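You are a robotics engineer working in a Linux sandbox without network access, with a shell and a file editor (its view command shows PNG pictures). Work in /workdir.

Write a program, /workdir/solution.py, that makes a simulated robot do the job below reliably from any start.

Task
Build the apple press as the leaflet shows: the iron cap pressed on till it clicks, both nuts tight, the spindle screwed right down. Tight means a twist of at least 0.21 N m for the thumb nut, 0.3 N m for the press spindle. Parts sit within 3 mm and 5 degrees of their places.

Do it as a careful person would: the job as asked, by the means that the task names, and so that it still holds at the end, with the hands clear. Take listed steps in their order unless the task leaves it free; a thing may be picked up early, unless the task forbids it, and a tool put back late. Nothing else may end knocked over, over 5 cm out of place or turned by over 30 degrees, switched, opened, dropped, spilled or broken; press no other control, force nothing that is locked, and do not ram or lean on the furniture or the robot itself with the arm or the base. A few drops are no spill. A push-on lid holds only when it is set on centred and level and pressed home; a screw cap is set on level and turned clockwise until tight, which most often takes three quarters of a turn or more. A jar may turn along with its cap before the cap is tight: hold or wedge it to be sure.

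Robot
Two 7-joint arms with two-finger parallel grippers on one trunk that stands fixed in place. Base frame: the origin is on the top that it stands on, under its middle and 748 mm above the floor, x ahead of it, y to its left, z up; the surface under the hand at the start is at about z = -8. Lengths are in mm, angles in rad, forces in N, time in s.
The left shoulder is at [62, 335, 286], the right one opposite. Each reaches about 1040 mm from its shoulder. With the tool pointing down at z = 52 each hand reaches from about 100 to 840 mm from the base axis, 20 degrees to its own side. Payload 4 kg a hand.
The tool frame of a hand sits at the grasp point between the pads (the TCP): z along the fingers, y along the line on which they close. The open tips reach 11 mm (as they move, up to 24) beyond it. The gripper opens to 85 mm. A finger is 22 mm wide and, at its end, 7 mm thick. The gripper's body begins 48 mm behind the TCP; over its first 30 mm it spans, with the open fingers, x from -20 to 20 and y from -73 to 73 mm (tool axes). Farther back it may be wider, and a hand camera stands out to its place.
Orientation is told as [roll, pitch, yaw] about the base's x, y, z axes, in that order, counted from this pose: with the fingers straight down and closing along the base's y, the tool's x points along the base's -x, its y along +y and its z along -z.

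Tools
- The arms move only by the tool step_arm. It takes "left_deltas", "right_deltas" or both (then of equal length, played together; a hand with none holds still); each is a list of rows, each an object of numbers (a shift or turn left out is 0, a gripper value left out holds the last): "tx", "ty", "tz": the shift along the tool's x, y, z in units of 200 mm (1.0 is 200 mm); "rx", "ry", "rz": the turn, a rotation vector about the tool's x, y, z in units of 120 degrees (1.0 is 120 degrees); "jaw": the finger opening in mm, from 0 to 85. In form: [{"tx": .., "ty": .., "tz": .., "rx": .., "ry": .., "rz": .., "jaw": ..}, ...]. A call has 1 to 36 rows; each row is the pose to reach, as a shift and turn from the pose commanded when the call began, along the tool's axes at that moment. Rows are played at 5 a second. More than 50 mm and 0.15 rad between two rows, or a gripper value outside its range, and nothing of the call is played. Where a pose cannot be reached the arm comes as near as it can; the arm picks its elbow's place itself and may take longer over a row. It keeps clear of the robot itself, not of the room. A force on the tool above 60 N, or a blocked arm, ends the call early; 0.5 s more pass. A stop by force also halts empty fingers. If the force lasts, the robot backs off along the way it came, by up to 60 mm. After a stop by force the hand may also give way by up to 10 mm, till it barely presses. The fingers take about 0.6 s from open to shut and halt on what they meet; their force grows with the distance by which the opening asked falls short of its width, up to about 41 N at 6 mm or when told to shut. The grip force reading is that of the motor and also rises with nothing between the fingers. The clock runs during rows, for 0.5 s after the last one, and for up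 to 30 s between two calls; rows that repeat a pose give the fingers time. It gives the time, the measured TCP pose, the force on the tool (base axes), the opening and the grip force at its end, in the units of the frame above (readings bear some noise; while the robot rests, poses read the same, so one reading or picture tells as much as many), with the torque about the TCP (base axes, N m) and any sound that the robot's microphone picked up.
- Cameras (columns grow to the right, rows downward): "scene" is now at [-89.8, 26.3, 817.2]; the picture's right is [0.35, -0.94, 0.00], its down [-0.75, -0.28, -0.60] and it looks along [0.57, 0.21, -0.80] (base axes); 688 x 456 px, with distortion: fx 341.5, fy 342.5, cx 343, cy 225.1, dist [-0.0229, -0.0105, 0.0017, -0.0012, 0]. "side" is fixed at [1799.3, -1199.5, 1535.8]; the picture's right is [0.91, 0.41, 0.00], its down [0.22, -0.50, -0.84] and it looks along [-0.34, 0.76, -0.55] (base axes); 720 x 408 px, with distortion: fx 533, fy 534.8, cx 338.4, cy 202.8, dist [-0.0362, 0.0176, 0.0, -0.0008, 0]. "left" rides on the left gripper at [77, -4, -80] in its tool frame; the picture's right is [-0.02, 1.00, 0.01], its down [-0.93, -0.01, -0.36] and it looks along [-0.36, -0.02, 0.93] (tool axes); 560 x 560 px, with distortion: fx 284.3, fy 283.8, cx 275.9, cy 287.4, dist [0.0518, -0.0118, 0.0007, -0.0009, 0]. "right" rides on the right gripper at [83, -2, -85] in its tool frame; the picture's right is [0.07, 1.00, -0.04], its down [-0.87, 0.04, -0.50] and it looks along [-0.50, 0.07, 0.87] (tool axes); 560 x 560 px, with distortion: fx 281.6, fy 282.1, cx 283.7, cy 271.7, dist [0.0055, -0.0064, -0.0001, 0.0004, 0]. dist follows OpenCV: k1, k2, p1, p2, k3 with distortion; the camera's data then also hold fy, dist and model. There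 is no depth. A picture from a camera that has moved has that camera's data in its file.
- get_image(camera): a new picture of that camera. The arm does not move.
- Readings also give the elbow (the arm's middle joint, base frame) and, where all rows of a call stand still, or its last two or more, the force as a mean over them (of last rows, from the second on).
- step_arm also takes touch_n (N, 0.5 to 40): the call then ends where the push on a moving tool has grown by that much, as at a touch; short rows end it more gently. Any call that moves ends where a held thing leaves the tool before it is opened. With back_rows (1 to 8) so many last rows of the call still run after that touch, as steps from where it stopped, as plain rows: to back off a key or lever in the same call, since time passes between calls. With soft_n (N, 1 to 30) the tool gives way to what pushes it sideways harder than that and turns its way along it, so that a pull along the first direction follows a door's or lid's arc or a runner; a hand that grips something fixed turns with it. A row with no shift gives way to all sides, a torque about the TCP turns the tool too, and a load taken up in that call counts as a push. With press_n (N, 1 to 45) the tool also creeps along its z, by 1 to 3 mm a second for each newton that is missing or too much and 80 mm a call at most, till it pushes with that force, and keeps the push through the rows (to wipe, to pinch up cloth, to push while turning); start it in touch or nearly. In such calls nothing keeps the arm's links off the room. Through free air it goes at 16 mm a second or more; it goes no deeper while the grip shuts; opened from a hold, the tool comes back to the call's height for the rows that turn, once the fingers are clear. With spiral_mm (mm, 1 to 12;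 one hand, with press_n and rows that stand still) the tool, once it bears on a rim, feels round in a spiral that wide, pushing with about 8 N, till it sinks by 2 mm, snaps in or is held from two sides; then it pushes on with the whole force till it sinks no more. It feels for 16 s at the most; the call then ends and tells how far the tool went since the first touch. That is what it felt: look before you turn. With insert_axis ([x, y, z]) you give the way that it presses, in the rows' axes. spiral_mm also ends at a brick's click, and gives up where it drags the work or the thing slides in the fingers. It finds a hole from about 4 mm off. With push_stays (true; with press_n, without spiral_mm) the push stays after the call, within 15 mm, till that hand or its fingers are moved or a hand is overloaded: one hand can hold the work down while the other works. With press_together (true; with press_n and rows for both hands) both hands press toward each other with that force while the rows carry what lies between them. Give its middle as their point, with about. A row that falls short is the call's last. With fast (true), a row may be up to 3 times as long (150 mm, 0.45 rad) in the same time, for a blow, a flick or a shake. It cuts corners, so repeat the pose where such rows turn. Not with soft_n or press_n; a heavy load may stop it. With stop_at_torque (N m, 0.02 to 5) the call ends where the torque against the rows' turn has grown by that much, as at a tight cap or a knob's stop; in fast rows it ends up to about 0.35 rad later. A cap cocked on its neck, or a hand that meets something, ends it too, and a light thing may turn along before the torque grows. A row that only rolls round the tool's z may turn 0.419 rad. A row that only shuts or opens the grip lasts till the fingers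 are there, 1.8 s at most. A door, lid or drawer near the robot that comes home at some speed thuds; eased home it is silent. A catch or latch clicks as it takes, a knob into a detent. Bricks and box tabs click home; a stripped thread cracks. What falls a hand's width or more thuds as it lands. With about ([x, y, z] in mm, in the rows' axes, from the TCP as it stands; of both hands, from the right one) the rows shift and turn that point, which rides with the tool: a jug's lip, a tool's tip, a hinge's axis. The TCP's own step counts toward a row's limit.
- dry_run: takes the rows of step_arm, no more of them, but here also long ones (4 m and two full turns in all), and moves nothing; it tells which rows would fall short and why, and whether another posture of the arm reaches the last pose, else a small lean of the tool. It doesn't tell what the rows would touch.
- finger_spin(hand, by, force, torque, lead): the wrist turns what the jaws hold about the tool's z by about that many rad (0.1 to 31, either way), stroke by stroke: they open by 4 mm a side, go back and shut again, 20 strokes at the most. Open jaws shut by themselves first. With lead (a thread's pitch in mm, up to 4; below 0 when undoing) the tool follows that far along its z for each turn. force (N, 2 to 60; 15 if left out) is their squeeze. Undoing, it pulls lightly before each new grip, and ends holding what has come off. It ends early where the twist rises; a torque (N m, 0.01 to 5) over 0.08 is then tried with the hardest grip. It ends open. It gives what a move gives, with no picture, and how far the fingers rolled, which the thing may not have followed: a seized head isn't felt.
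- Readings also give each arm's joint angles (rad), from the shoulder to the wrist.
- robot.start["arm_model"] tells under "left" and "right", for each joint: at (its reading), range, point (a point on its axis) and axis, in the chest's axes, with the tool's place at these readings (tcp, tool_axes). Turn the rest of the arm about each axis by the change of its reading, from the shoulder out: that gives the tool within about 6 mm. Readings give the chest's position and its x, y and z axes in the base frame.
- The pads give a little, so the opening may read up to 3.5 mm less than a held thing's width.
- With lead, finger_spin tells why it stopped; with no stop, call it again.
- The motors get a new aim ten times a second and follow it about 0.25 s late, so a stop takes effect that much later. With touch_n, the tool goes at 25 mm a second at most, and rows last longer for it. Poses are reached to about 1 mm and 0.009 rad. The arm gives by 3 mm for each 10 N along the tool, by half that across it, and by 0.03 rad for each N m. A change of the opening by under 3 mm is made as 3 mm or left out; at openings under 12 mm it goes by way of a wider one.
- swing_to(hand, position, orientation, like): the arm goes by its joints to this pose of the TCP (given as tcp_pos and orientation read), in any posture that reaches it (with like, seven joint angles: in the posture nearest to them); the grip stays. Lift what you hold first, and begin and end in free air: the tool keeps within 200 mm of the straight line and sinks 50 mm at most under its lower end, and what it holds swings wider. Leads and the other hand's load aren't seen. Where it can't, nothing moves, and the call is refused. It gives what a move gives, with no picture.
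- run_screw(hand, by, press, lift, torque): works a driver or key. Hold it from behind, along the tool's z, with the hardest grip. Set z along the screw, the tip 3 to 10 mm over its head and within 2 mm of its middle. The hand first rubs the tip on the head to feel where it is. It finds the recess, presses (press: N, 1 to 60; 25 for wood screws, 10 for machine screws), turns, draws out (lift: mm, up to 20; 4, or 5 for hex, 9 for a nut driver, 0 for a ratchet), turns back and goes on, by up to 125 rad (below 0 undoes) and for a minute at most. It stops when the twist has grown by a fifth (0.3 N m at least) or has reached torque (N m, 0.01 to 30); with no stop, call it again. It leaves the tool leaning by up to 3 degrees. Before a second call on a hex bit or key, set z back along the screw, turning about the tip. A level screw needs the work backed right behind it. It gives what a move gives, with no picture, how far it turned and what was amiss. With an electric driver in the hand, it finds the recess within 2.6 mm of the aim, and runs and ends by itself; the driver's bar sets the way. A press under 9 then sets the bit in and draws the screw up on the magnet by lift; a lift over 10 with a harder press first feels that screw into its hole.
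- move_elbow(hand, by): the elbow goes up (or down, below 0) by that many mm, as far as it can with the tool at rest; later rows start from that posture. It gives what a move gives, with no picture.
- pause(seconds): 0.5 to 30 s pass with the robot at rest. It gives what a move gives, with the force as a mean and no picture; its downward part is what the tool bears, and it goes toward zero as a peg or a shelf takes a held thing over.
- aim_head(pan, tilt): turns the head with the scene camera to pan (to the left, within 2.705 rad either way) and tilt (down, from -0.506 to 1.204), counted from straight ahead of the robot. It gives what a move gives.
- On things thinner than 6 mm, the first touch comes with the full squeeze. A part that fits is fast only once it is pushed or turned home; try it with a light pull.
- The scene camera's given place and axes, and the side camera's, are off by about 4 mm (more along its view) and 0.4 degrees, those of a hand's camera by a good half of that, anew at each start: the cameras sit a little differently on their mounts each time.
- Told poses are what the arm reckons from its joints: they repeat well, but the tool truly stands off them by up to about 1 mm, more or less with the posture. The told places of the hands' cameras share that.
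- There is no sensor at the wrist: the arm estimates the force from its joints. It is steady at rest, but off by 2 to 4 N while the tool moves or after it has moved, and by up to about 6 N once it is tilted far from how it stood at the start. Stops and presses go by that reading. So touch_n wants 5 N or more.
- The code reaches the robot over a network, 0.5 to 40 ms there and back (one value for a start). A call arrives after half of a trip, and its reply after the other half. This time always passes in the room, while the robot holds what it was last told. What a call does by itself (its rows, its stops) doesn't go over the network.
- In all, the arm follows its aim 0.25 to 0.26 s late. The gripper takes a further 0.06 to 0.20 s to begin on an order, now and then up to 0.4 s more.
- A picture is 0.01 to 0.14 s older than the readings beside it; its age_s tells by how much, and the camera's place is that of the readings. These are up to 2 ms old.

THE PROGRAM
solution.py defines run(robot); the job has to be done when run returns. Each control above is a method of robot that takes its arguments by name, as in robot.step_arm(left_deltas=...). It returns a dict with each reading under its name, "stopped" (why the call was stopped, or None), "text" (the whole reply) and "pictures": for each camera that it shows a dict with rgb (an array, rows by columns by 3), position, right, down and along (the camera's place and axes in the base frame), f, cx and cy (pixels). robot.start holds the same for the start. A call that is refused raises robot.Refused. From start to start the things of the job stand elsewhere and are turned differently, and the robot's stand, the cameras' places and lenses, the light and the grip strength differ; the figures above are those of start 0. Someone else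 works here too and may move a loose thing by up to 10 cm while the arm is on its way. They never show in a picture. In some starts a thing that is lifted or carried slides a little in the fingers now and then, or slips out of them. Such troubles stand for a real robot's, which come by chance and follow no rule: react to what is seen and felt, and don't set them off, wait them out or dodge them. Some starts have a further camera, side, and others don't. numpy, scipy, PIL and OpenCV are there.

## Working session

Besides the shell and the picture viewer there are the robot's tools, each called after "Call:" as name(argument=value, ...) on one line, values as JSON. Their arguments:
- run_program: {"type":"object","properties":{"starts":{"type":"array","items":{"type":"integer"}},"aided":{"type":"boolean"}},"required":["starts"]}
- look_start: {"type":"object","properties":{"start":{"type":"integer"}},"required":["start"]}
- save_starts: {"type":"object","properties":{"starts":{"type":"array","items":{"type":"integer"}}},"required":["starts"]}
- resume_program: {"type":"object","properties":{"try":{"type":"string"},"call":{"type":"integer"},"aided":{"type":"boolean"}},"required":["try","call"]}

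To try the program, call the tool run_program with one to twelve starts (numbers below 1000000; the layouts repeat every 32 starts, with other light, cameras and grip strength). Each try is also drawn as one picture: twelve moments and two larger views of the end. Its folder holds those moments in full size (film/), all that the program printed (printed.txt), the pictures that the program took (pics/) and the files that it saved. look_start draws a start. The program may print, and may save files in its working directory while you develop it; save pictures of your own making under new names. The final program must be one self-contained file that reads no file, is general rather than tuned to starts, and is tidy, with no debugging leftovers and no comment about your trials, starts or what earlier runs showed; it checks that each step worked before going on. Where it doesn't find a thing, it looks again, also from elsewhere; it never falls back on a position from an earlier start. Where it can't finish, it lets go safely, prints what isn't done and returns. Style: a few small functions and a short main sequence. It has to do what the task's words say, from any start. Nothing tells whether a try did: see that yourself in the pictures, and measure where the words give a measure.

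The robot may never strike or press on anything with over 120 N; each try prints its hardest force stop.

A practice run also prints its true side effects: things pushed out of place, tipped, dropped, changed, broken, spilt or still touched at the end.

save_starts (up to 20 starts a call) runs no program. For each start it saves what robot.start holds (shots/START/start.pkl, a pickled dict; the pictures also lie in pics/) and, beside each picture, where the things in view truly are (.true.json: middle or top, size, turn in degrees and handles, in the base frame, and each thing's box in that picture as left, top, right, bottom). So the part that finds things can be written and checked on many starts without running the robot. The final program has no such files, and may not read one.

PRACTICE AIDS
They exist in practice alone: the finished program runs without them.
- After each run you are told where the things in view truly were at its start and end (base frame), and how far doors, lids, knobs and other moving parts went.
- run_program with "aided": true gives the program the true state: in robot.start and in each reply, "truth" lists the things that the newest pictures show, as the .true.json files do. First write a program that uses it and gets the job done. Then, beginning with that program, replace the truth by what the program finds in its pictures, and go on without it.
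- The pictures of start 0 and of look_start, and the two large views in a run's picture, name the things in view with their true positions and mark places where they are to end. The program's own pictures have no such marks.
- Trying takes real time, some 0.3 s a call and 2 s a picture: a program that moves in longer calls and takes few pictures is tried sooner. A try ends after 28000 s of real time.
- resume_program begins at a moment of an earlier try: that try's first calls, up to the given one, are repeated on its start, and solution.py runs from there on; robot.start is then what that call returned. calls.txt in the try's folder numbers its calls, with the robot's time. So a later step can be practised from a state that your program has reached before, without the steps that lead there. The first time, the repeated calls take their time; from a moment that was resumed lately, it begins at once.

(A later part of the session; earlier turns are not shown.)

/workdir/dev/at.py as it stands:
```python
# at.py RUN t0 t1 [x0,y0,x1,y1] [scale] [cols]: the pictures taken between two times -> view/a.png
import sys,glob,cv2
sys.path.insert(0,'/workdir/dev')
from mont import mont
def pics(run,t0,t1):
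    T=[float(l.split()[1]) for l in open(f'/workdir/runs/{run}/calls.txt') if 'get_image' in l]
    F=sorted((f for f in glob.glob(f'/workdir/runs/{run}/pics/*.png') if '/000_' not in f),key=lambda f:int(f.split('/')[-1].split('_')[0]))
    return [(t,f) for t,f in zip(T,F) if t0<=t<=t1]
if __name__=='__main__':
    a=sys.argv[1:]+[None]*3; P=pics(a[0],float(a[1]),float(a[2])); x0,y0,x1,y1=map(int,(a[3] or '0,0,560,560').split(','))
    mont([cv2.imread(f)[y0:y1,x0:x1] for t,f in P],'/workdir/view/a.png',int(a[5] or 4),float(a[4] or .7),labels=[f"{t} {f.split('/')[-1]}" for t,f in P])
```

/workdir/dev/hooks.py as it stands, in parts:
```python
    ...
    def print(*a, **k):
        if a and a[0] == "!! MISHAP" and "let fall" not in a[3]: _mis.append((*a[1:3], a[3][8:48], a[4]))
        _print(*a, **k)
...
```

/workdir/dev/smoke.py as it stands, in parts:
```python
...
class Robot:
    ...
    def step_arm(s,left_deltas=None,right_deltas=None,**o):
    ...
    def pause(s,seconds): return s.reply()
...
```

View /workdir/runs/038_start150/film.png

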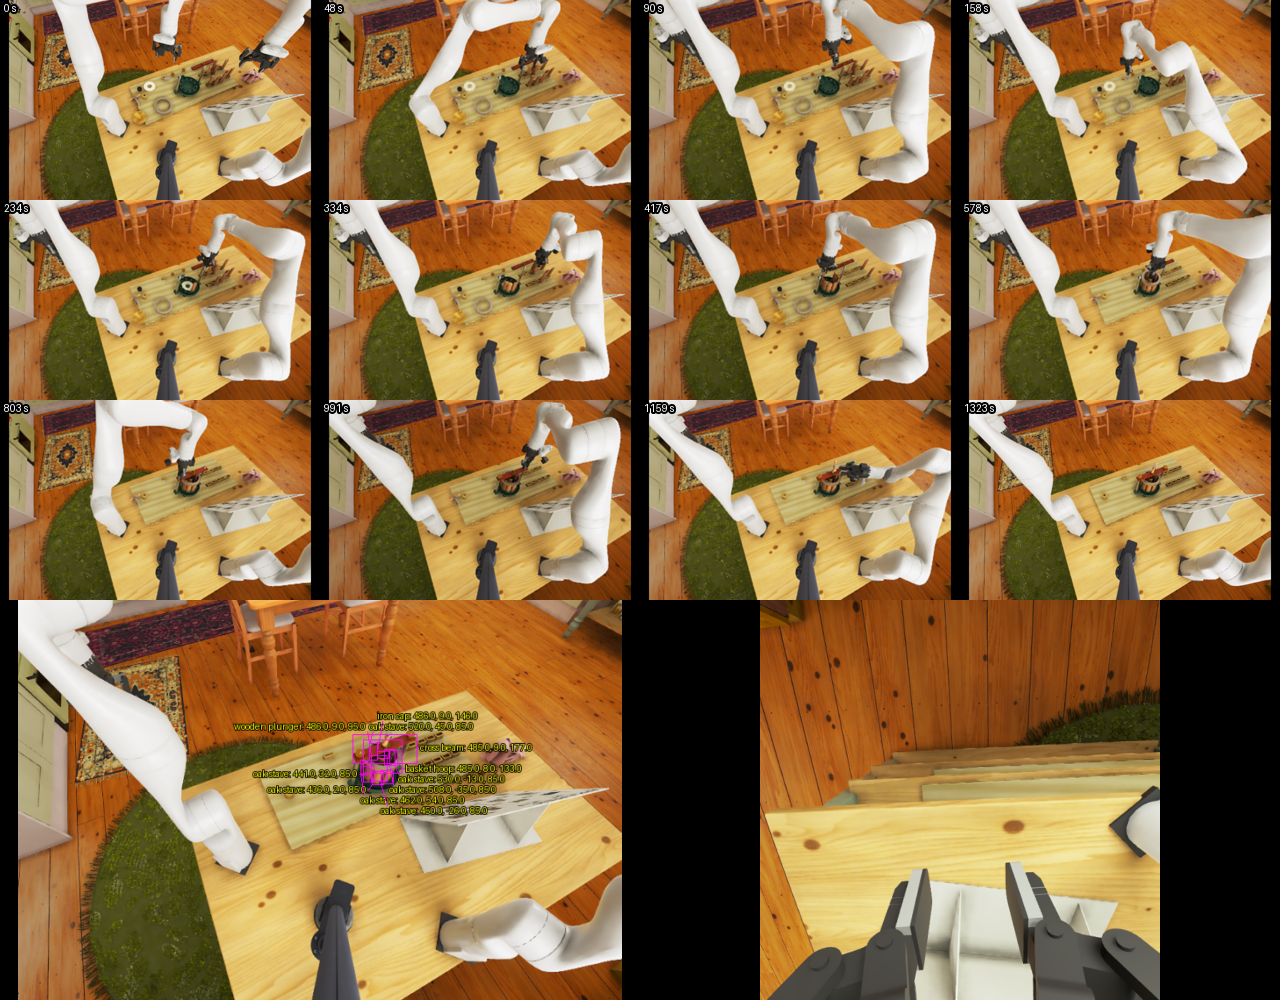

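Call:
run_program(starts=[151,152,153,154,155,156,158,160,161,162,163,164])

```text
start 151: the program ran to its end; ended at 1307 s after 852 calls; force stops 0; side effects: none; picture: runs/039_start151/film.png
truly, at the start (base frame, mm): oak stave middle [820.0, -221.0, 57.0], turned 140.0 degrees; oak stave middle [797.0, -177.0, 57.0], turned -45.0 degrees; oak stave middle [738.0, -168.0, 57.0], turned -33.0 degrees; oak stave middle [706.0, -141.0, 57.0], turned -37.0 degrees; oak stave middle [691.0, -100.0, 57.0], turned -43.0 degrees; oak stave middle [731.0, -305.0, 57.0], turned -34.0 degrees; oak stave middle [724.0, -240.0, 57.0], turned -57.0 degrees; oak stave middle [668.0, -250.0, 57.0], turned 154.0 degrees; oak stave middle [633.0, -218.0, 57.0], turned -44.0 degrees; oak stave middle [627.0, -154.0, 57.0], turned -52.0 degrees; drain ring middle [461.0, 239.0, 6.0], turned 162.0 degrees; spout sieve middle [544.0, 142.0, 23.0], turned 135.0 degrees; basket hoop middle [361.0, 76.0, 10.0], turned -168.0 degrees; wooden plunger middle [194.0, 226.0, 52.0], turned 0.0 degrees; cross beam middle [899.0, -187.0, 12.0], turned -32.0 degrees; iron cap middle [337.0, 294.0, 9.0], turned 177.0 degrees
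truly, at the end (base frame, mm): oak stave middle [564.0, 4.0, 84.0], turned 137.0 degrees; oak stave middle [535.0, 17.0, 84.0], turned -7.0 degrees; oak stave middle [553.0, -79.0, 84.0], turned -151.0 degrees; oak stave middle [522.0, -85.0, 84.0], turned -7.0 degrees; oak stave middle [478.0, -44.0, 84.0], turned -79.0 degrees; oak stave middle [580.0, -24.0, 84.0], turned -79.0 degrees; oak stave middle [575.0, -56.0, 84.0], turned -115.0 degrees; oak stave middle [504.0, 11.0, 84.0], turned -152.0 degrees; oak stave middle [482.0, -12.0, 84.0], turned -115.0 degrees; oak stave middle [494.0, -71.0, 84.0], turned 137.0 degrees; drain ring middle [530.0, -34.0, 33.0], turned 180.0 degrees; spout sieve middle [587.0, 27.0, 50.0], turned -43.0 degrees; basket hoop middle [529.0, -34.0, 134.0], turned -60.0 degrees; wooden plunger middle [530.0, -33.0, 94.0], turned -36.0 degrees; cross beam middle [530.0, -34.0, 179.0], turned -43.0 degrees; iron cap middle [530.0, -33.0, 147.0], turned 105.0 degrees
The nut is tight at 0.38 N m.
The nut is tight at 0.39 N m.
The spindle is tight at 0.57 N m.
The press is built.

start 152: the program ran to its end; ended at 1391 s after 882 calls; force stops 0; side effects: none; picture: runs/039_start152/film.png
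truly, at the start (base frame, mm): oak stave middle [589.0, -167.0, 67.0], turned -83.0 degrees; oak stave middle [584.0, -122.0, 67.0], turned -83.0 degrees; oak stave middle [562.0, -89.0, 67.0], turned -80.0 degrees; oak stave middle [552.0, -23.0, 67.0], turned -93.0 degrees; oak stave middle [567.0, 12.0, 67.0], turned 97.0 degrees; oak stave middle [487.0, -179.0, 67.0], turned -83.0 degrees; oak stave middle [502.0, -119.0, 67.0], turned -99.0 degrees; oak stave middle [460.0, -94.0, 67.0], turned -86.0 degrees; oak stave middle [471.0, -45.0, 67.0], turned -83.0 degrees; oak stave middle [447.0, -9.0, 67.0], turned -90.0 degrees; drain ring middle [555.0, 379.0, 15.0], turned 155.0 degrees; spout sieve middle [607.0, 301.0, 32.0], turned 99.0 degrees; basket hoop middle [349.0, 345.0, 19.0], turned 71.0 degrees; wooden plunger middle [315.0, 533.0, 68.0], turned -129.0 degrees; cross beam middle [666.0, -78.0, 22.0], turned 79.0 degrees; iron cap middle [636.0, 486.0, 18.0], turned 153.0 degrees
truly, at the end (base frame, mm): oak stave middle [537.0, 176.0, 95.0], turned 97.0 degrees; oak stave middle [523.0, 206.0, 95.0], turned 133.0 degrees; oak stave middle [495.0, 222.0, 95.0], turned 169.0 degrees; oak stave middle [446.0, 135.0, 95.0], turned -47.0 degrees; oak stave middle [432.0, 164.0, 95.0], turned -83.0 degrees; oak stave middle [531.0, 145.0, 95.0], turned -119.0 degrees; oak stave middle [507.0, 122.0, 95.0], turned 25.0 degrees; oak stave middle [474.0, 119.0, 95.0], turned -11.0 degrees; oak stave middle [462.0, 218.0, 95.0], turned 25.0 degrees; oak stave middle [438.0, 196.0, 95.0], turned -119.0 degrees; drain ring middle [485.0, 171.0, 43.0], turned -114.0 degrees; spout sieve middle [570.0, 181.0, 60.0], turned -83.0 degrees; basket hoop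 middle [485.0, 170.0, 146.0], turned 57.0 degrees; wooden plunger middle [486.0, 169.0, 104.0], turned -21.0 degrees; cross beam middle [484.0, 171.0, 192.0], turned 97.0 degrees; iron cap middle [486.0, 169.0, 159.0], turned 81.0 degrees
The nut is tight at 0.38 N m.
The nut is tight at 0.41 N m.
The spindle is tight at 0.48 N m.
The press is built.

start 153: the program ran to its end; ended at 1462 s after 896 calls; force stops 0; side effects: none; picture: runs/039_start153/film.png
truly, at the start (base frame, mm): oak stave middle [543.0, -120.0, 64.0], turned -104.0 degrees; oak stave middle [568.0, -81.0, 64.0], turned 88.0 degrees; oak stave middle [548.0, -42.0, 64.0], turned -83.0 degrees; oak stave middle [569.0, 6.0, 64.0], turned -90.0 degrees; oak stave middle [569.0, 50.0, 64.0], turned -90.0 degrees; oak stave middle [449.0, -136.0, 64.0], turned -102.0 degrees; oak stave middle [469.0, -81.0, 64.0], turned -90.0 degrees; oak stave middle [469.0, -37.0, 64.0], turned -90.0 degrees; oak stave middle [469.0, 7.0, 64.0], turned -90.0 degrees; oak stave middle [448.0, 45.0, 64.0], turned -101.0 degrees; drain ring middle [659.0, 484.0, 14.0], turned -136.0 degrees; spout sieve middle [661.0, 320.0, 30.0], turned -90.0 degrees; basket hoop middle [398.0, 458.0, 18.0], turned 66.0 degrees; wooden plunger middle [398.0, 582.0, 65.0], turned 44.0 degrees; cross beam middle [700.0, -121.0, 20.0], turned 128.0 degrees; iron cap middle [673.0, 574.0, 17.0], turned -89.0 degrees
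truly, at the end (base frame, mm): oak stave middle [550.0, 181.0, 91.0], turned 54.0 degrees; oak stave middle [550.0, 241.0, 91.0], turned -55.0 degrees; oak stave middle [525.0, 260.0, 91.0], turned 161.0 degrees; oak stave middle [494.0, 260.0, 91.0], turned -163.0 degrees; oak stave middle [458.0, 212.0, 91.0], turned -91.0 degrees; oak stave middle [560.0, 211.0, 91.0], turned -91.0 degrees; oak stave middle [524.0, 162.0, 91.0], turned 17.0 degrees; oak stave middle [493.0, 163.0, 91.0], turned -19.0 degrees; oak stave middle [467.0, 182.0, 91.0], turned -55.0 degrees; oak stave middle [468.0, 242.0, 91.0], turned 53.0 degrees; drain ring middle [509.0, 213.0, 40.0], turned -135.0 degrees; spout sieve middle [592.0, 211.0, 57.0], turned -91.0 degrees; basket hoop middle [509.0, 211.0, 140.0], turned 16.0 degrees; wooden plunger middle [510.0, 211.0, 100.0], turned 95.0 degrees; cross beam middle [509.0, 212.0, 185.0], turned -90.0 degrees; iron cap middle [510.0, 211.0, 153.0], turned -143.0 degrees
Looking again, as the nut is no longer where it was.
The nut is tight at 0.42 N m.
The nut is tight at 0.43 N m.
The spindle is tight at 0.47 N m.
The press is built.

start 154: the program ran to its end; ended at 1308 s after 769 calls; force stops 0; side effects: none; picture: runs/039_start154/film.png
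truly, at the start (base frame, mm): oak stave middle [775.0, -242.0, 59.0], turned -51.0 degrees; oak stave middle [727.0, -221.0, 59.0], turned -61.0 degrees; oak stave middle [714.0, -175.0, 59.0], turned -48.0 degrees; oak stave middle [683.0, -142.0, 59.0], turned -48.0 degrees; oak stave middle [653.0, -109.0, 59.0], turned -48.0 degrees; oak stave middle [693.0, -330.0, 59.0], turned -50.0 degrees; oak stave middle [668.0, -278.0, 59.0], turned -48.0 degrees; oak stave middle [638.0, -245.0, 59.0], turned -48.0 degrees; oak stave middle [607.0, -212.0, 59.0], turned -48.0 degrees; oak stave middle [577.0, -178.0, 59.0], turned -48.0 degrees; drain ring middle [498.0, 233.0, 7.0], turned -18.0 degrees; spout sieve middle [532.0, 141.0, 24.0], turned -40.0 degrees; basket hoop middle [396.0, 138.0, 11.0], turned -125.0 degrees; wooden plunger middle [141.0, 106.0, 54.0], turned 88.0 degrees; cross beam middle [851.0, -252.0, 12.0], turned 145.0 degrees; iron cap middle [366.0, 315.0, 10.0], turned -54.0 degrees
truly, at the end (base frame, mm): oak stave middle [545.0, -22.0, 86.0], turned 96.0 degrees; oak stave middle [539.0, -54.0, 86.0], turned -120.0 degrees; oak stave middle [470.0, 20.0, 86.0], turned 24.0 degrees; oak stave middle [446.0, -2.0, 86.0], turned 60.0 degrees; oak stave middle [440.0, -33.0, 86.0], turned 96.0 degrees; oak stave middle [532.0, 8.0, 86.0], turned -48.0 degrees; oak stave middle [503.0, 24.0, 86.0], turned 168.0 degrees; oak stave middle [514.0, -76.0, 86.0], turned -156.0 degrees; oak stave middle [481.0, -80.0, 86.0], turned -12.0 degrees; oak stave middle [453.0, -63.0, 86.0], turned 132.0 degrees; drain ring middle [493.0, -28.0, 34.0], turned 108.0 degrees; spout sieve middle [556.0, 31.0, 51.0], turned 132.0 degrees; basket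 hoop middle [493.0, -28.0, 137.0], turned 132.0 degrees; wooden plunger middle [493.0, -27.0, 96.0], turned -115.0 degrees; cross beam middle [493.0, -28.0, 184.0], turned 132.0 degrees; iron cap middle [493.0, -27.0, 151.0], turned -36.0 degrees
The nut is tight at 0.45 N m.
The nut is tight at 0.38 N m.
The spindle is tight at 0.47 N m.
The press is built.

start 155: the program ran to its end; ended at 1281 s after 808 calls; force stops 0; side effects: none; picture: runs/039_start155/film.png
truly, at the start (base frame, mm): oak stave middle [565.0, -157.0, 62.0], turned -85.0 degrees; oak stave middle [562.0, -112.0, 62.0], turned -82.0 degrees; oak stave middle [558.0, -67.0, 62.0], turned -85.0 degrees; oak stave middle [554.0, -23.0, 62.0], turned -85.0 degrees; oak stave middle [550.0, 22.0, 62.0], turned -85.0 degrees; oak stave middle [482.0, -163.0, 62.0], turned -70.0 degrees; oak stave middle [459.0, -121.0, 62.0], turned -85.0 degrees; oak stave middle [430.0, -78.0, 62.0], turned 93.0 degrees; oak stave middle [474.0, -11.0, 62.0], turned -69.0 degrees; oak stave middle [448.0, 14.0, 62.0], turned -85.0 degrees; drain ring middle [594.0, 397.0, 10.0], turned -86.0 degrees; spout sieve middle [607.0, 323.0, 27.0], turned -84.0 degrees; basket hoop middle [407.0, 405.0, 14.0], turned -26.0 degrees; wooden plunger middle [284.0, 549.0, 59.0], turned 112.0 degrees; cross beam middle [648.0, -82.0, 16.0], turned -72.0 degrees; iron cap middle [624.0, 531.0, 13.0], turned -142.0 degrees
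truly, at the end (base frame, mm): oak stave middle [526.0, 189.0, 89.0], turned 95.0 degrees; oak stave middle [512.0, 219.0, 89.0], turned -49.0 degrees; oak stave middle [484.0, 235.0, 89.0], turned 167.0 degrees; oak stave middle [452.0, 232.0, 89.0], turned -157.0 degrees; oak stave middle [427.0, 211.0, 89.0], turned 59.0 degrees; oak stave middle [518.0, 157.0, 89.0], turned -121.0 degrees; oak stave middle [493.0, 135.0, 89.0], turned -157.0 degrees; oak stave middle [460.0, 132.0, 89.0], turned 167.0 degrees; oak stave middle [432.0, 149.0, 89.0], turned -49.0 degrees; oak stave middle [420.0, 179.0, 89.0], turned 95.0 degrees; drain ring middle [474.0, 185.0, 37.0], turned -86.0 degrees; spout sieve middle [559.0, 191.0, 54.0], turned -85.0 degrees; basket hoop middle [473.0, 184.0, 140.0], turned -25.0 degrees; wooden plunger middle [473.0, 183.0, 99.0], turned 169.0 degrees; cross beam middle [473.0, 184.0, 187.0], turned -85.0 degrees; iron cap middle [473.0, 183.0, 154.0], turned -71.0 degrees
The nut is tight at 0.43 N m.
The nut is tight at 0.43 N m.
The spindle is tight at 0.55 N m.
The press is built.

start 156: the program ran to its end; ended at 1352 s after 803 calls; force stops 0; side effects: none; picture: runs/039_start156/film.png
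truly, at the start (base frame, mm): oak stave middle [555.0, -131.0, 64.0], turned -105.0 degrees; oak stave middle [576.0, -98.0, 64.0], turned -89.0 degrees; oak stave middle [577.0, -52.0, 64.0], turned -92.0 degrees; oak stave middle [578.0, -6.0, 64.0], turned -92.0 degrees; oak stave middle [580.0, 39.0, 64.0], turned -92.0 degrees; oak stave middle [470.0, -140.0, 64.0], turned -92.0 degrees; oak stave middle [471.0, -94.0, 64.0], turned -92.0 degrees; oak stave middle [445.0, -56.0, 64.0], turned -104.0 degrees; oak stave middle [455.0, -11.0, 64.0], turned -90.0 degrees; oak stave middle [475.0, 43.0, 64.0], turned -92.0 degrees; drain ring middle [628.0, 383.0, 11.0], turned 7.0 degrees; spout sieve middle [682.0, 320.0, 28.0], turned -92.0 degrees; basket hoop middle [475.0, 438.0, 15.0], turned 30.0 degrees; wooden plunger middle [376.0, 546.0, 61.0], turned 20.0 degrees; cross beam middle [669.0, -67.0, 17.0], turned -103.0 degrees; iron cap middle [686.0, 516.0, 14.0], turned 145.0 degrees
truly, at the end (base frame, mm): oak stave middle [562.0, 178.0, 91.0], turned 53.0 degrees; oak stave middle [564.0, 241.0, 91.0], turned 124.0 degrees; oak stave middle [501.0, 161.0, 91.0], turned 160.0 degrees; oak stave middle [475.0, 181.0, 91.0], turned 124.0 degrees; oak stave middle [478.0, 244.0, 91.0], turned 52.0 degrees; oak stave middle [573.0, 209.0, 91.0], turned -92.0 degrees; oak stave middle [534.0, 160.0, 91.0], turned -164.0 degrees; oak stave middle [538.0, 262.0, 91.0], turned -20.0 degrees; oak stave middle [505.0, 262.0, 91.0], turned 16.0 degrees; oak stave middle [466.0, 213.0, 91.0], turned 88.0 degrees; drain ring middle [521.0, 211.0, 39.0], turned 5.0 degrees; spout sieve middle [607.0, 209.0, 56.0], turned -92.0 degrees; basket hoop middle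 [519.0, 211.0, 143.0], turned -20.0 degrees; wooden plunger middle [521.0, 212.0, 101.0], turned 75.0 degrees; cross beam middle [520.0, 210.0, 190.0], turned -91.0 degrees; iron cap middle [521.0, 212.0, 157.0], turned 72.0 degrees
The nut is tight at 0.43 N m.
The nut is tight at 0.42 N m.
The spindle is tight at 0.33 N m.
The press is built.

start 158: the program ran to its end; ended at 1286 s after 812 calls; force stops 0; side effects: none; picture: runs/039_start158/film.png
truly, at the start (base frame, mm): oak stave middle [608.0, -257.0, 65.0], turned 89.0 degrees; oak stave middle [607.0, -211.0, 65.0], turned -88.0 degrees; oak stave middle [583.0, -167.0, 65.0], turned -81.0 degrees; oak stave middle [582.0, -110.0, 65.0], turned -87.0 degrees; oak stave middle [603.0, -75.0, 65.0], turned -88.0 degrees; oak stave middle [505.0, -260.0, 65.0], turned -91.0 degrees; oak stave middle [503.0, -215.0, 65.0], turned -88.0 degrees; oak stave middle [502.0, -169.0, 65.0], turned -86.0 degrees; oak stave middle [500.0, -124.0, 65.0], turned -88.0 degrees; oak stave middle [476.0, -86.0, 65.0], turned -101.0 degrees; drain ring middle [674.0, 293.0, 13.0], turned -109.0 degrees; spout sieve middle [676.0, 209.0, 30.0], turned -86.0 degrees; basket hoop middle [544.0, 295.0, 17.0], turned 125.0 degrees; wooden plunger middle [407.0, 368.0, 66.0], turned -11.0 degrees; cross beam middle [681.0, -187.0, 19.0], turned 114.0 degrees; iron cap middle [708.0, 398.0, 16.0], turned 58.0 degrees
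truly, at the end (base frame, mm): oak stave middle [587.0, 92.0, 93.0], turned 91.0 degrees; oak stave middle [576.0, 123.0, 93.0], turned 128.0 degrees; oak stave middle [548.0, 142.0, 93.0], turned -16.0 degrees; oak stave middle [491.0, 59.0, 93.0], turned -52.0 degrees; oak stave middle [480.0, 89.0, 93.0], turned -88.0 degrees; oak stave middle [577.0, 61.0, 93.0], turned 56.0 degrees; oak stave middle [551.0, 41.0, 93.0], turned -160.0 degrees; oak stave middle [518.0, 40.0, 93.0], turned 163.0 degrees; oak stave middle [516.0, 141.0, 93.0], turned 19.0 degrees; oak stave middle [489.0, 121.0, 93.0], turned 56.0 degrees; drain ring middle [534.0, 93.0, 41.0], turned -110.0 degrees; spout sieve middle [620.0, 93.0, 58.0], turned 92.0 degrees; basket hoop middle [534.0, 91.0, 144.0], turned -109.0 degrees; wooden plunger middle [534.0, 90.0, 103.0], turned 95.0 degrees; cross beam middle [534.0, 91.0, 191.0], turned 91.0 degrees; iron cap middle [534.0, 90.0, 158.0], turned -69.0 degrees
The nut is tight at 0.42 N m.
The nut is tight at 0.34 N m.
The spindle is tight at 0.55 N m.
The press is built.

start 160: the program ran to its end; ended at 1401 s after 889 calls; force stops 0; side effects: none; picture: runs/039_start160/film.png
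truly, at the start (base frame, mm): oak stave middle [570.0, -75.0, 59.0], turned 94.0 degrees; oak stave middle [566.0, -31.0, 59.0], turned -85.0 degrees; oak stave middle [562.0, 14.0, 59.0], turned -85.0 degrees; oak stave middle [558.0, 58.0, 59.0], turned -85.0 degrees; oak stave middle [531.0, 115.0, 59.0], turned 94.0 degrees; oak stave middle [469.0, -85.0, 59.0], turned -85.0 degrees; oak stave middle [443.0, -47.0, 59.0], turned 92.0 degrees; oak stave middle [460.0, 4.0, 59.0], turned -87.0 degrees; oak stave middle [456.0, 49.0, 59.0], turned -85.0 degrees; oak stave middle [452.0, 93.0, 59.0], turned -85.0 degrees; drain ring middle [574.0, 477.0, 8.0], turned -161.0 degrees; spout sieve middle [630.0, 398.0, 25.0], turned -84.0 degrees; basket hoop middle [420.0, 459.0, 12.0], turned 169.0 degrees; wooden plunger middle [318.0, 626.0, 60.0], turned 106.0 degrees; cross beam middle [621.0, -108.0, 14.0], turned -82.0 degrees; iron cap middle [609.0, 551.0, 11.0], turned -56.0 degrees
truly, at the end (base frame, mm): oak stave middle [527.0, 266.0, 86.0], turned 95.0 degrees; oak stave middle [495.0, 213.0, 86.0], turned 24.0 degrees; oak stave middle [486.0, 312.0, 86.0], turned 167.0 degrees; oak stave middle [454.0, 309.0, 86.0], turned -157.0 degrees; oak stave middle [423.0, 256.0, 86.0], turned -84.0 degrees; oak stave middle [520.0, 235.0, 86.0], turned 59.0 degrees; oak stave middle [514.0, 296.0, 86.0], turned 132.0 degrees; oak stave middle [463.0, 211.0, 86.0], turned -13.0 degrees; oak stave middle [436.0, 227.0, 86.0], turned -49.0 degrees; oak stave middle [430.0, 288.0, 86.0], turned 59.0 degrees; drain ring middle [476.0, 261.0, 35.0], turned -161.0 degrees; spout sieve middle [560.0, 269.0, 52.0], turned 95.0 degrees; basket hoop middle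 [475.0, 261.0, 137.0], turned 167.0 degrees; wooden plunger middle [476.0, 261.0, 96.0], turned 52.0 degrees; cross beam middle [475.0, 261.0, 183.0], turned -85.0 degrees; iron cap middle [476.0, 261.0, 151.0], turned -21.0 degrees
The nut is tight at 0.38 N m.
The nut is tight at 0.44 N m.
The spindle is tight at 0.52 N m.
The press is built.

start 161: the program ran to its end; ended at 1368 s after 921 calls; force stops 0; side effects: none; picture: runs/039_start161/film.png
truly, at the start (base frame, mm): oak stave middle [530.0, -80.0, 65.0], turned -90.0 degrees; oak stave middle [510.0, -49.0, 65.0], turned -90.0 degrees; oak stave middle [490.0, 1.0, 65.0], turned -100.0 degrees; oak stave middle [484.0, 46.0, 65.0], turned -89.0 degrees; oak stave middle [510.0, 86.0, 65.0], turned -90.0 degrees; oak stave middle [407.0, -94.0, 65.0], turned 92.0 degrees; oak stave middle [386.0, -38.0, 65.0], turned -91.0 degrees; oak stave middle [427.0, 10.0, 65.0], turned -91.0 degrees; oak stave middle [408.0, 41.0, 65.0], turned -90.0 degrees; oak stave middle [425.0, 93.0, 65.0], turned 84.0 degrees; drain ring middle [614.0, 593.0, 13.0], turned 115.0 degrees; spout sieve middle [619.0, 353.0, 30.0], turned -94.0 degrees; basket hoop middle [390.0, 442.0, 17.0], turned 36.0 degrees; wooden plunger middle [364.0, 596.0, 66.0], turned -49.0 degrees; cross beam middle [606.0, 8.0, 20.0], turned 85.0 degrees; iron cap middle [591.0, 488.0, 16.0], turned -147.0 degrees
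truly, at the end (base frame, mm): oak stave middle [489.0, 220.0, 92.0], turned -127.0 degrees; oak stave middle [490.0, 282.0, 92.0], turned 126.0 degrees; oak stave middle [464.0, 302.0, 92.0], turned -18.0 degrees; oak stave middle [404.0, 222.0, 92.0], turned -54.0 degrees; oak stave middle [405.0, 283.0, 92.0], turned -127.0 degrees; oak stave middle [500.0, 251.0, 92.0], turned -91.0 degrees; oak stave middle [463.0, 202.0, 92.0], turned 18.0 degrees; oak stave middle [430.0, 202.0, 92.0], turned 162.0 degrees; oak stave middle [431.0, 302.0, 92.0], turned 17.0 degrees; oak stave middle [394.0, 253.0, 92.0], turned -91.0 degrees; drain ring middle [448.0, 252.0, 41.0], turned 116.0 degrees; spout sieve middle [533.0, 252.0, 58.0], turned -90.0 degrees; basket hoop middle [446.0, 252.0, 143.0], turned -55.0 degrees; wooden plunger middle [448.0, 252.0, 102.0], turned -103.0 degrees; cross beam middle [448.0, 252.0, 189.0], turned 89.0 degrees; iron cap middle [448.0, 252.0, 157.0], turned 105.0 degrees
The nut is tight at 0.44 N m.
The nut is tight at 0.46 N m.
The spindle is tight at 0.49 N m.
The press is built.

start 162: the program ran to its end; ended at 1882 s after 1084 calls; force stops 0; side effects: none; picture: runs/039_start162/film.png
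truly, at the start (base frame, mm): oak stave middle [761.0, -222.0, 60.0], turned -44.0 degrees; oak stave middle [742.0, -180.0, 60.0], turned -44.0 degrees; oak stave middle [711.0, -150.0, 60.0], turned -44.0 degrees; oak stave middle [673.0, -136.0, 60.0], turned -44.0 degrees; oak stave middle [647.0, -90.0, 60.0], turned -44.0 degrees; oak stave middle [690.0, -292.0, 60.0], turned -54.0 degrees; oak stave middle [673.0, -252.0, 60.0], turned -48.0 degrees; oak stave middle [642.0, -222.0, 60.0], turned -44.0 degrees; oak stave middle [610.0, -192.0, 60.0], turned -42.0 degrees; oak stave middle [578.0, -139.0, 60.0], turned -29.0 degrees; drain ring middle [338.0, 342.0, 10.0], turned -140.0 degrees; spout sieve middle [513.0, 164.0, 26.0], turned -44.0 degrees; basket hoop middle [236.0, 50.0, 14.0], turned 119.0 degrees; wooden plunger middle [147.0, 170.0, 61.0], turned 136.0 degrees; cross beam middle [789.0, -98.0, 16.0], turned -53.0 degrees; iron cap middle [392.0, 175.0, 13.0], turned 110.0 degrees
truly, at the end (base frame, mm): oak stave middle [523.0, 16.0, 87.0], turned -44.0 degrees; oak stave middle [495.0, 29.0, 87.0], turned 172.0 degrees; oak stave middle [463.0, 23.0, 87.0], turned -152.0 degrees; oak stave middle [441.0, 0.0, 87.0], turned 64.0 degrees; oak stave middle [437.0, -31.0, 87.0], turned 100.0 degrees; oak stave middle [538.0, -12.0, 87.0], turned 100.0 degrees; oak stave middle [534.0, -44.0, 87.0], turned -116.0 degrees; oak stave middle [512.0, -67.0, 87.0], turned -152.0 degrees; oak stave middle [480.0, -72.0, 87.0], turned -8.0 degrees; oak stave middle [452.0, -59.0, 87.0], turned -44.0 degrees; drain ring middle [487.0, -20.0, 36.0], turned 109.0 degrees; spout sieve middle [545.0, 38.0, 53.0], turned 136.0 degrees; basket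 hoop middle [488.0, -22.0, 136.0], turned -132.0 degrees; wooden plunger middle [488.0, -21.0, 96.0], turned -64.0 degrees; cross beam middle [487.0, -21.0, 181.0], turned -44.0 degrees; iron cap middle [488.0, -21.0, 150.0], turned 127.0 degrees
Looking again, as the stave slipped out of the fingers.
The nut is tight at 0.49 N m.
Looking again, as the fingers missed the nut.
Looking again, as the nut slipped out of the fingers.
The nut is tight at 0.39 N m.
The spindle is tight at 0.45 N m.
The press is built.

start 163: the program ran to its end; ended at 1495 s after 906 calls; force stops 0; side effects: none; picture: runs/039_start163/film.png
truly, at the start (base frame, mm): oak stave middle [518.0, -150.0, 61.0], turned -86.0 degrees; oak stave middle [492.0, -114.0, 61.0], turned -71.0 degrees; oak stave middle [530.0, -52.0, 61.0], turned -91.0 degrees; oak stave middle [509.0, -17.0, 61.0], turned -86.0 degrees; oak stave middle [506.0, 27.0, 61.0], turned -86.0 degrees; oak stave middle [417.0, -156.0, 61.0], turned -86.0 degrees; oak stave middle [393.0, -99.0, 61.0], turned -72.0 degrees; oak stave middle [411.0, -68.0, 61.0], turned -86.0 degrees; oak stave middle [385.0, -23.0, 61.0], turned -78.0 degrees; oak stave middle [405.0, 21.0, 61.0], turned -86.0 degrees; drain ring middle [573.0, 401.0, 10.0], turned -49.0 degrees; spout sieve middle [579.0, 308.0, 27.0], turned -86.0 degrees; basket hoop middle [348.0, 432.0, 14.0], turned 118.0 degrees; wooden plunger middle [311.0, 607.0, 56.0], turned -123.0 degrees; cross beam middle [585.0, -139.0, 16.0], turned -108.0 degrees; iron cap middle [585.0, 521.0, 13.0], turned 48.0 degrees
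truly, at the end (base frame, mm): oak stave middle [484.0, 191.0, 88.0], turned 94.0 degrees; oak stave middle [472.0, 221.0, 88.0], turned -50.0 degrees; oak stave middle [445.0, 238.0, 88.0], turned 166.0 degrees; oak stave middle [413.0, 236.0, 88.0], turned 22.0 degrees; oak stave middle [389.0, 215.0, 88.0], turned 57.0 degrees; oak stave middle [476.0, 160.0, 88.0], turned -122.0 degrees; oak stave middle [452.0, 139.0, 88.0], turned -158.0 degrees; oak stave middle [420.0, 137.0, 88.0], turned -14.0 degrees; oak stave middle [392.0, 154.0, 88.0], turned -50.0 degrees; oak stave middle [381.0, 184.0, 88.0], turned 94.0 degrees; drain ring middle [433.0, 189.0, 37.0], turned -49.0 degrees; spout sieve middle [517.0, 193.0, 54.0], turned 94.0 degrees; basket hoop middle [433.0, 188.0, 138.0], turned -61.0 degrees; wooden plunger middle [433.0, 187.0, 98.0], turned -101.0 degrees; cross beam middle [432.0, 188.0, 184.0], turned -86.0 degrees; iron cap middle [433.0, 187.0, 152.0], turned 49.0 degrees
Looking again, as the fingers missed the nut.
The nut is tight at 0.42 N m.
The nut is tight at 0.49 N m.
The spindle is tight at 0.50 N m.
The press is built.

start 164: the program ran to its end; ended at 1518 s after 1032 calls; force stops 0; side effects: none; picture: runs/039_start164/film.png
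truly, at the start (base frame, mm): oak stave middle [557.0, -236.0, 66.0], turned -93.0 degrees; oak stave middle [534.0, -185.0, 66.0], turned 93.0 degrees; oak stave middle [542.0, -133.0, 66.0], turned -85.0 degrees; oak stave middle [579.0, -94.0, 66.0], turned -93.0 degrees; oak stave middle [543.0, -67.0, 66.0], turned -95.0 degrees; oak stave middle [430.0, -219.0, 66.0], turned -111.0 degrees; oak stave middle [440.0, -178.0, 66.0], turned -83.0 degrees; oak stave middle [459.0, -143.0, 66.0], turned -93.0 degrees; oak stave middle [461.0, -98.0, 66.0], turned -93.0 degrees; oak stave middle [444.0, -57.0, 66.0], turned -103.0 degrees; drain ring middle [614.0, 323.0, 15.0], turned -56.0 degrees; spout sieve middle [655.0, 212.0, 32.0], turned -96.0 degrees; basket hoop middle [474.0, 305.0, 19.0], turned -167.0 degrees; wooden plunger middle [449.0, 533.0, 62.0], turned -23.0 degrees; cross beam middle [679.0, -194.0, 21.0], turned -69.0 degrees; iron cap middle [710.0, 383.0, 18.0], turned 77.0 degrees
truly, at the end (base frame, mm): oak stave middle [561.0, 107.0, 94.0], turned 87.0 degrees; oak stave middle [553.0, 139.0, 94.0], turned 124.0 degrees; oak stave middle [490.0, 61.0, 94.0], turned 159.0 degrees; oak stave middle [495.0, 160.0, 94.0], turned -165.0 degrees; oak stave middle [468.0, 142.0, 94.0], turned 51.0 degrees; oak stave middle [550.0, 77.0, 94.0], turned -129.0 degrees; oak stave middle [522.0, 59.0, 94.0], turned 15.0 degrees; oak stave middle [527.0, 158.0, 94.0], turned -21.0 degrees; oak stave middle [465.0, 81.0, 94.0], turned -57.0 degrees; oak stave middle [457.0, 112.0, 94.0], turned 86.0 degrees; drain ring middle [510.0, 109.0, 42.0], turned -57.0 degrees; spout sieve middle [594.0, 105.0, 59.0], turned -93.0 degrees; basket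 hoop middle [508.0, 110.0, 144.0], turned 174.0 degrees; wooden plunger middle [510.0, 110.0, 103.0], turned -36.0 degrees; cross beam middle [509.0, 109.0, 190.0], turned -93.0 degrees; iron cap middle [510.0, 110.0, 158.0], turned 58.0 degrees
Looking again, as the sieve slipped out of the fingers.
The nut is tight at 0.35 N m.
The nut is tight at 0.35 N m.
The spindle is tight at 0.42 N m.
The press is built.
```

```bash
cd /workdir/dev; cat ends.py; python3 ends.py 039; ls ../runs/039_start156; tail -45 ../runs/039_start156/calls.txt | cut -c1-260
```

```text
from at import *
R=sorted(glob.glob(f'/workdir/runs/{sys.argv[1]}_*'),key=lambda r:int(r.split('start')[1])); R=[r.split('/')[-1] for r in R]
mont([cv2.imread(pics(r,0,1e5)[-1][1])[40:460,70:490] for r in R],'/workdir/view/a.png',4,.85,labels=R)
calls.txt
film
film.png
pics
printed.txt
solution.py
759 1271.1 s get_image
760 1274.9 s step_arm
761 1276.4 s step_arm
762 1277.1 s step_arm
763 1277.8 s step_arm
764 1278.6 s step_arm
765 1279.7 s step_arm
766 1284.9 s step_arm
767 1286.0 s step_arm
768 1287.2 s step_arm
769 1287.2 s get_image
770 1291.2 s step_arm
771 1292.5 s step_arm
772 1293.6 s step_arm
773 1298.8 s step_arm
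774 1300.4 s step_arm
775 1301.5 s step_arm
776 1301.5 s get_image
777 1305.6 s step_arm
778 1307.0 s step_arm
779 1308.1 s step_arm
780 1313.6 s step_arm
781 1315.6 s step_arm
782 1316.7 s step_arm
783 1316.7 s get_image
784 1320.6 s step_arm
785 1322.0 s step_arm
786 1322.7 s step_arm
787 1323.9 s step_arm
788 1329.2 s step_arm
789 1331.0 s step_arm
790 1332.1 s step_arm
791 1332.2 s get_image
792 1336.0 s step_arm
793 1337.6 s step_arm
794 1338.3 s step_arm
795 1339.0 s step_arm
796 1339.8 s step_arm
797 1341.1 s step_arm
798 1344.1 s step_arm
799 1344.8 s step_arm
800 1345.8 s step_arm
801 1346.9 s step_arm
802 1346.9 s get_image
803 1351.6 s step_arm
```

View /workdir/view/a.png

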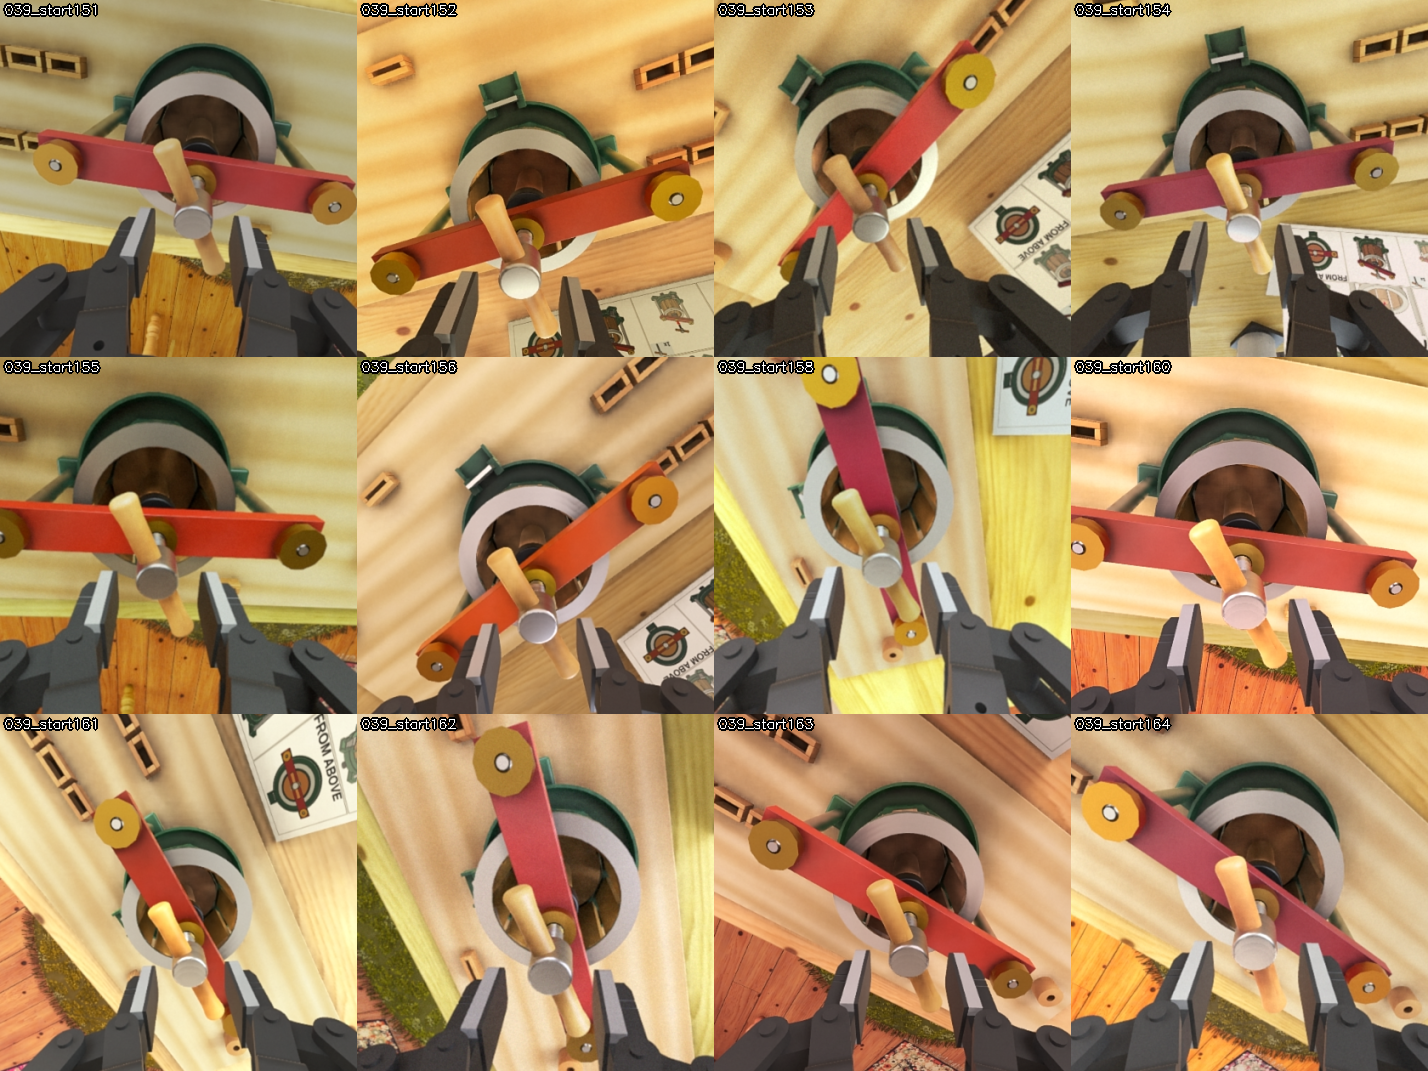

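```bash
cd /workdir; cmp solution.py dev/solution_037.py && echo same; for d in runs/038_* runs/039_*; do python3 - $d <<'EOF'
import sys
L=[l.split() for l in open(sys.argv[1]+'/calls.txt')]
L=[l for l in L if len(l)>=4 and l[0].isdigit()]
im=[k for k,l in enumerate(L) if l[3]=='get_image']
print(sys.argv[1],[round(float(L[k][1])-float(L[k-1][1]),1) for k in range(im[-2]+1,im[-1])])
EOF
done
cat > solution.py <<'EOF'
import numpy as np
def run(robot):
    r = robot.start
    side = min(("left", "right"), key=lambda s: r[s + "_opening"])
    def show(r):
        print(side, r["time_s"], r["stopped"], r[side + "_tcp_pos"], r[side + "_orientation"], r[side + "_torque"], r[side + "_force"], r[side + "_opening"], r[side + "_joint angles"][6], [l for l in r["text"].splitlines() if "heard" in l])
    show(r)
    for _ in range(3): show(robot.pause(seconds=0.5))
    show(robot.step_arm(**{side + "_deltas": [{"rz": 0.1 / 2.0944, "tz": 0.08 / 200, "jaw": 0}]}))
    for _ in range(4): show(robot.pause(seconds=0.5))
EOF
```

```text
same
runs/038_start150 [3.9, 1.3, 0.9, 1.1, 0.8, 0.7, 0.7, 0.8, 0.7, 0.8, 0.7, 0.7, 0.8, 0.8, 0.8, 0.7, 0.7, 0.8, 0.7, 0.8, 0.7, 0.8, 0.7, 0.7, 0.8, 1.1, 1.2]
runs/039_start151 [3.9, 1.2, 0.7, 0.8, 0.7, 1.1, 2.5, 0.7, 0.8, 0.7, 0.7, 0.7, 0.7, 0.8, 0.7, 0.7, 0.7, 0.7, 0.7, 0.7, 0.9, 0.7, 0.7, 0.7, 0.7, 0.7, 0.8, 0.7, 0.7, 0.7, 1.3, 1.2]
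runs/039_start152 [4.3, 1.2, 1.2, 0.7, 0.7, 0.7, 0.8, 0.7, 0.8, 0.7, 0.7, 0.7, 0.8, 1.1, 1.1]
runs/039_start153 [3.9, 1.3, 0.7, 1.1, 0.8, 0.7, 0.7, 0.7, 0.8, 0.7, 0.7, 0.7, 0.8, 0.7, 0.7, 0.7, 0.8, 0.7, 0.7, 0.7, 0.8, 0.7, 0.7, 0.8, 0.7, 0.7, 0.7, 0.8, 0.7, 1.1, 1.1]
runs/039_start154 [4.1, 1.3, 0.8, 0.7, 0.7, 1.2, 0.7, 0.7, 0.8, 0.7, 0.7, 0.8, 0.7, 0.8, 0.7, 0.7, 0.8, 0.7, 0.7, 0.8, 0.7, 1.2, 1.1]
runs/039_start155 [3.8, 1.4, 0.8, 0.7, 1.1, 1.6, 0.7, 0.7, 0.7, 0.7, 0.8, 0.7, 0.7, 0.7, 0.7, 0.7, 0.8, 0.7, 0.7, 0.7, 0.7, 0.7, 0.7, 0.8, 0.7, 0.7, 0.7, 0.7, 0.7, 0.8, 0.7, 0.7, 0.7, 0.7, 0.8, 0.7, 0.7, 0.7, 0.7, 0.7, 0.7, 0.8, 0.7, 0.7, 0.7, 1.1, 1.1]
runs/039_start156 [3.8, 1.6, 0.7, 0.7, 0.8, 1.3, 3.0, 0.7, 1.0, 1.1]
runs/039_start158 [3.9, 1.3, 1.2, 0.7, 0.7, 0.7, 0.7, 0.7, 0.7, 0.7, 0.7, 0.7, 0.7, 0.7, 0.8, 0.7, 0.7, 0.7, 0.7, 0.7, 0.7, 0.8, 0.7, 0.7, 0.7, 0.7, 0.7, 0.7, 0.8, 0.7, 0.7, 0.7, 0.7, 0.9, 1.1]
runs/039_start160 [3.8, 1.5, 0.7, 0.7, 0.8, 1.1, 2.0, 0.8, 0.7, 1.0, 0.8, 0.7, 0.7, 0.8, 0.7, 0.7, 0.8, 0.7, 0.7, 0.8, 0.7, 0.7, 0.8, 0.7, 0.7, 0.8, 0.7, 0.7, 0.8, 0.7, 0.7, 0.8, 0.7, 0.7, 0.8, 0.7, 0.7, 0.8, 0.9, 1.1]
runs/039_start161 [3.8, 1.3, 1.2, 1.6, 0.7, 0.7, 0.7, 0.7, 0.7, 0.7, 0.7, 0.8, 0.7, 0.7, 0.7, 0.7, 0.7, 0.7, 0.7, 0.8, 0.7, 0.7, 0.7, 0.7, 0.7, 0.7, 0.7, 1.1, 1.2]
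runs/039_start162 [3.8, 1.4, 1.0, 0.8, 0.7, 0.7, 0.7, 0.7, 0.7, 0.7, 0.7, 0.7, 0.7, 0.7, 0.7, 0.7, 0.7, 0.7, 0.7, 0.7, 0.7, 0.7, 0.7, 0.7, 0.8, 0.7, 0.7, 0.7, 0.7, 0.7, 0.7, 0.7, 0.7, 0.7, 1.1, 1.1]
runs/039_start163 [3.8, 1.4, 1.1, 1.7, 0.7, 0.7, 0.7, 0.7, 0.7, 0.7, 0.7, 0.7, 0.8, 0.7, 0.7, 0.7, 0.7, 0.7, 0.7, 0.7, 0.8, 0.7, 0.7, 0.7, 0.7, 0.7, 0.7, 0.7, 0.7, 0.7, 0.9, 1.2]
runs/039_start164 [3.8, 1.4, 0.8, 0.7, 1.1, 2.1, 0.7, 0.7, 0.7, 0.8, 0.7, 0.7, 0.7, 0.7, 0.8, 0.7, 0.7, 0.7, 0.7, 0.7, 0.8, 0.7, 0.7, 0.7, 0.7, 0.7, 0.8, 0.7, 0.7, 0.7, 0.7, 0.7, 0.9, 0.7, 0.7, 0.7, 0.7, 0.8, 0.7, 0.7, 0.7, 0.7, 0.7, 1.2, 1.1]
```

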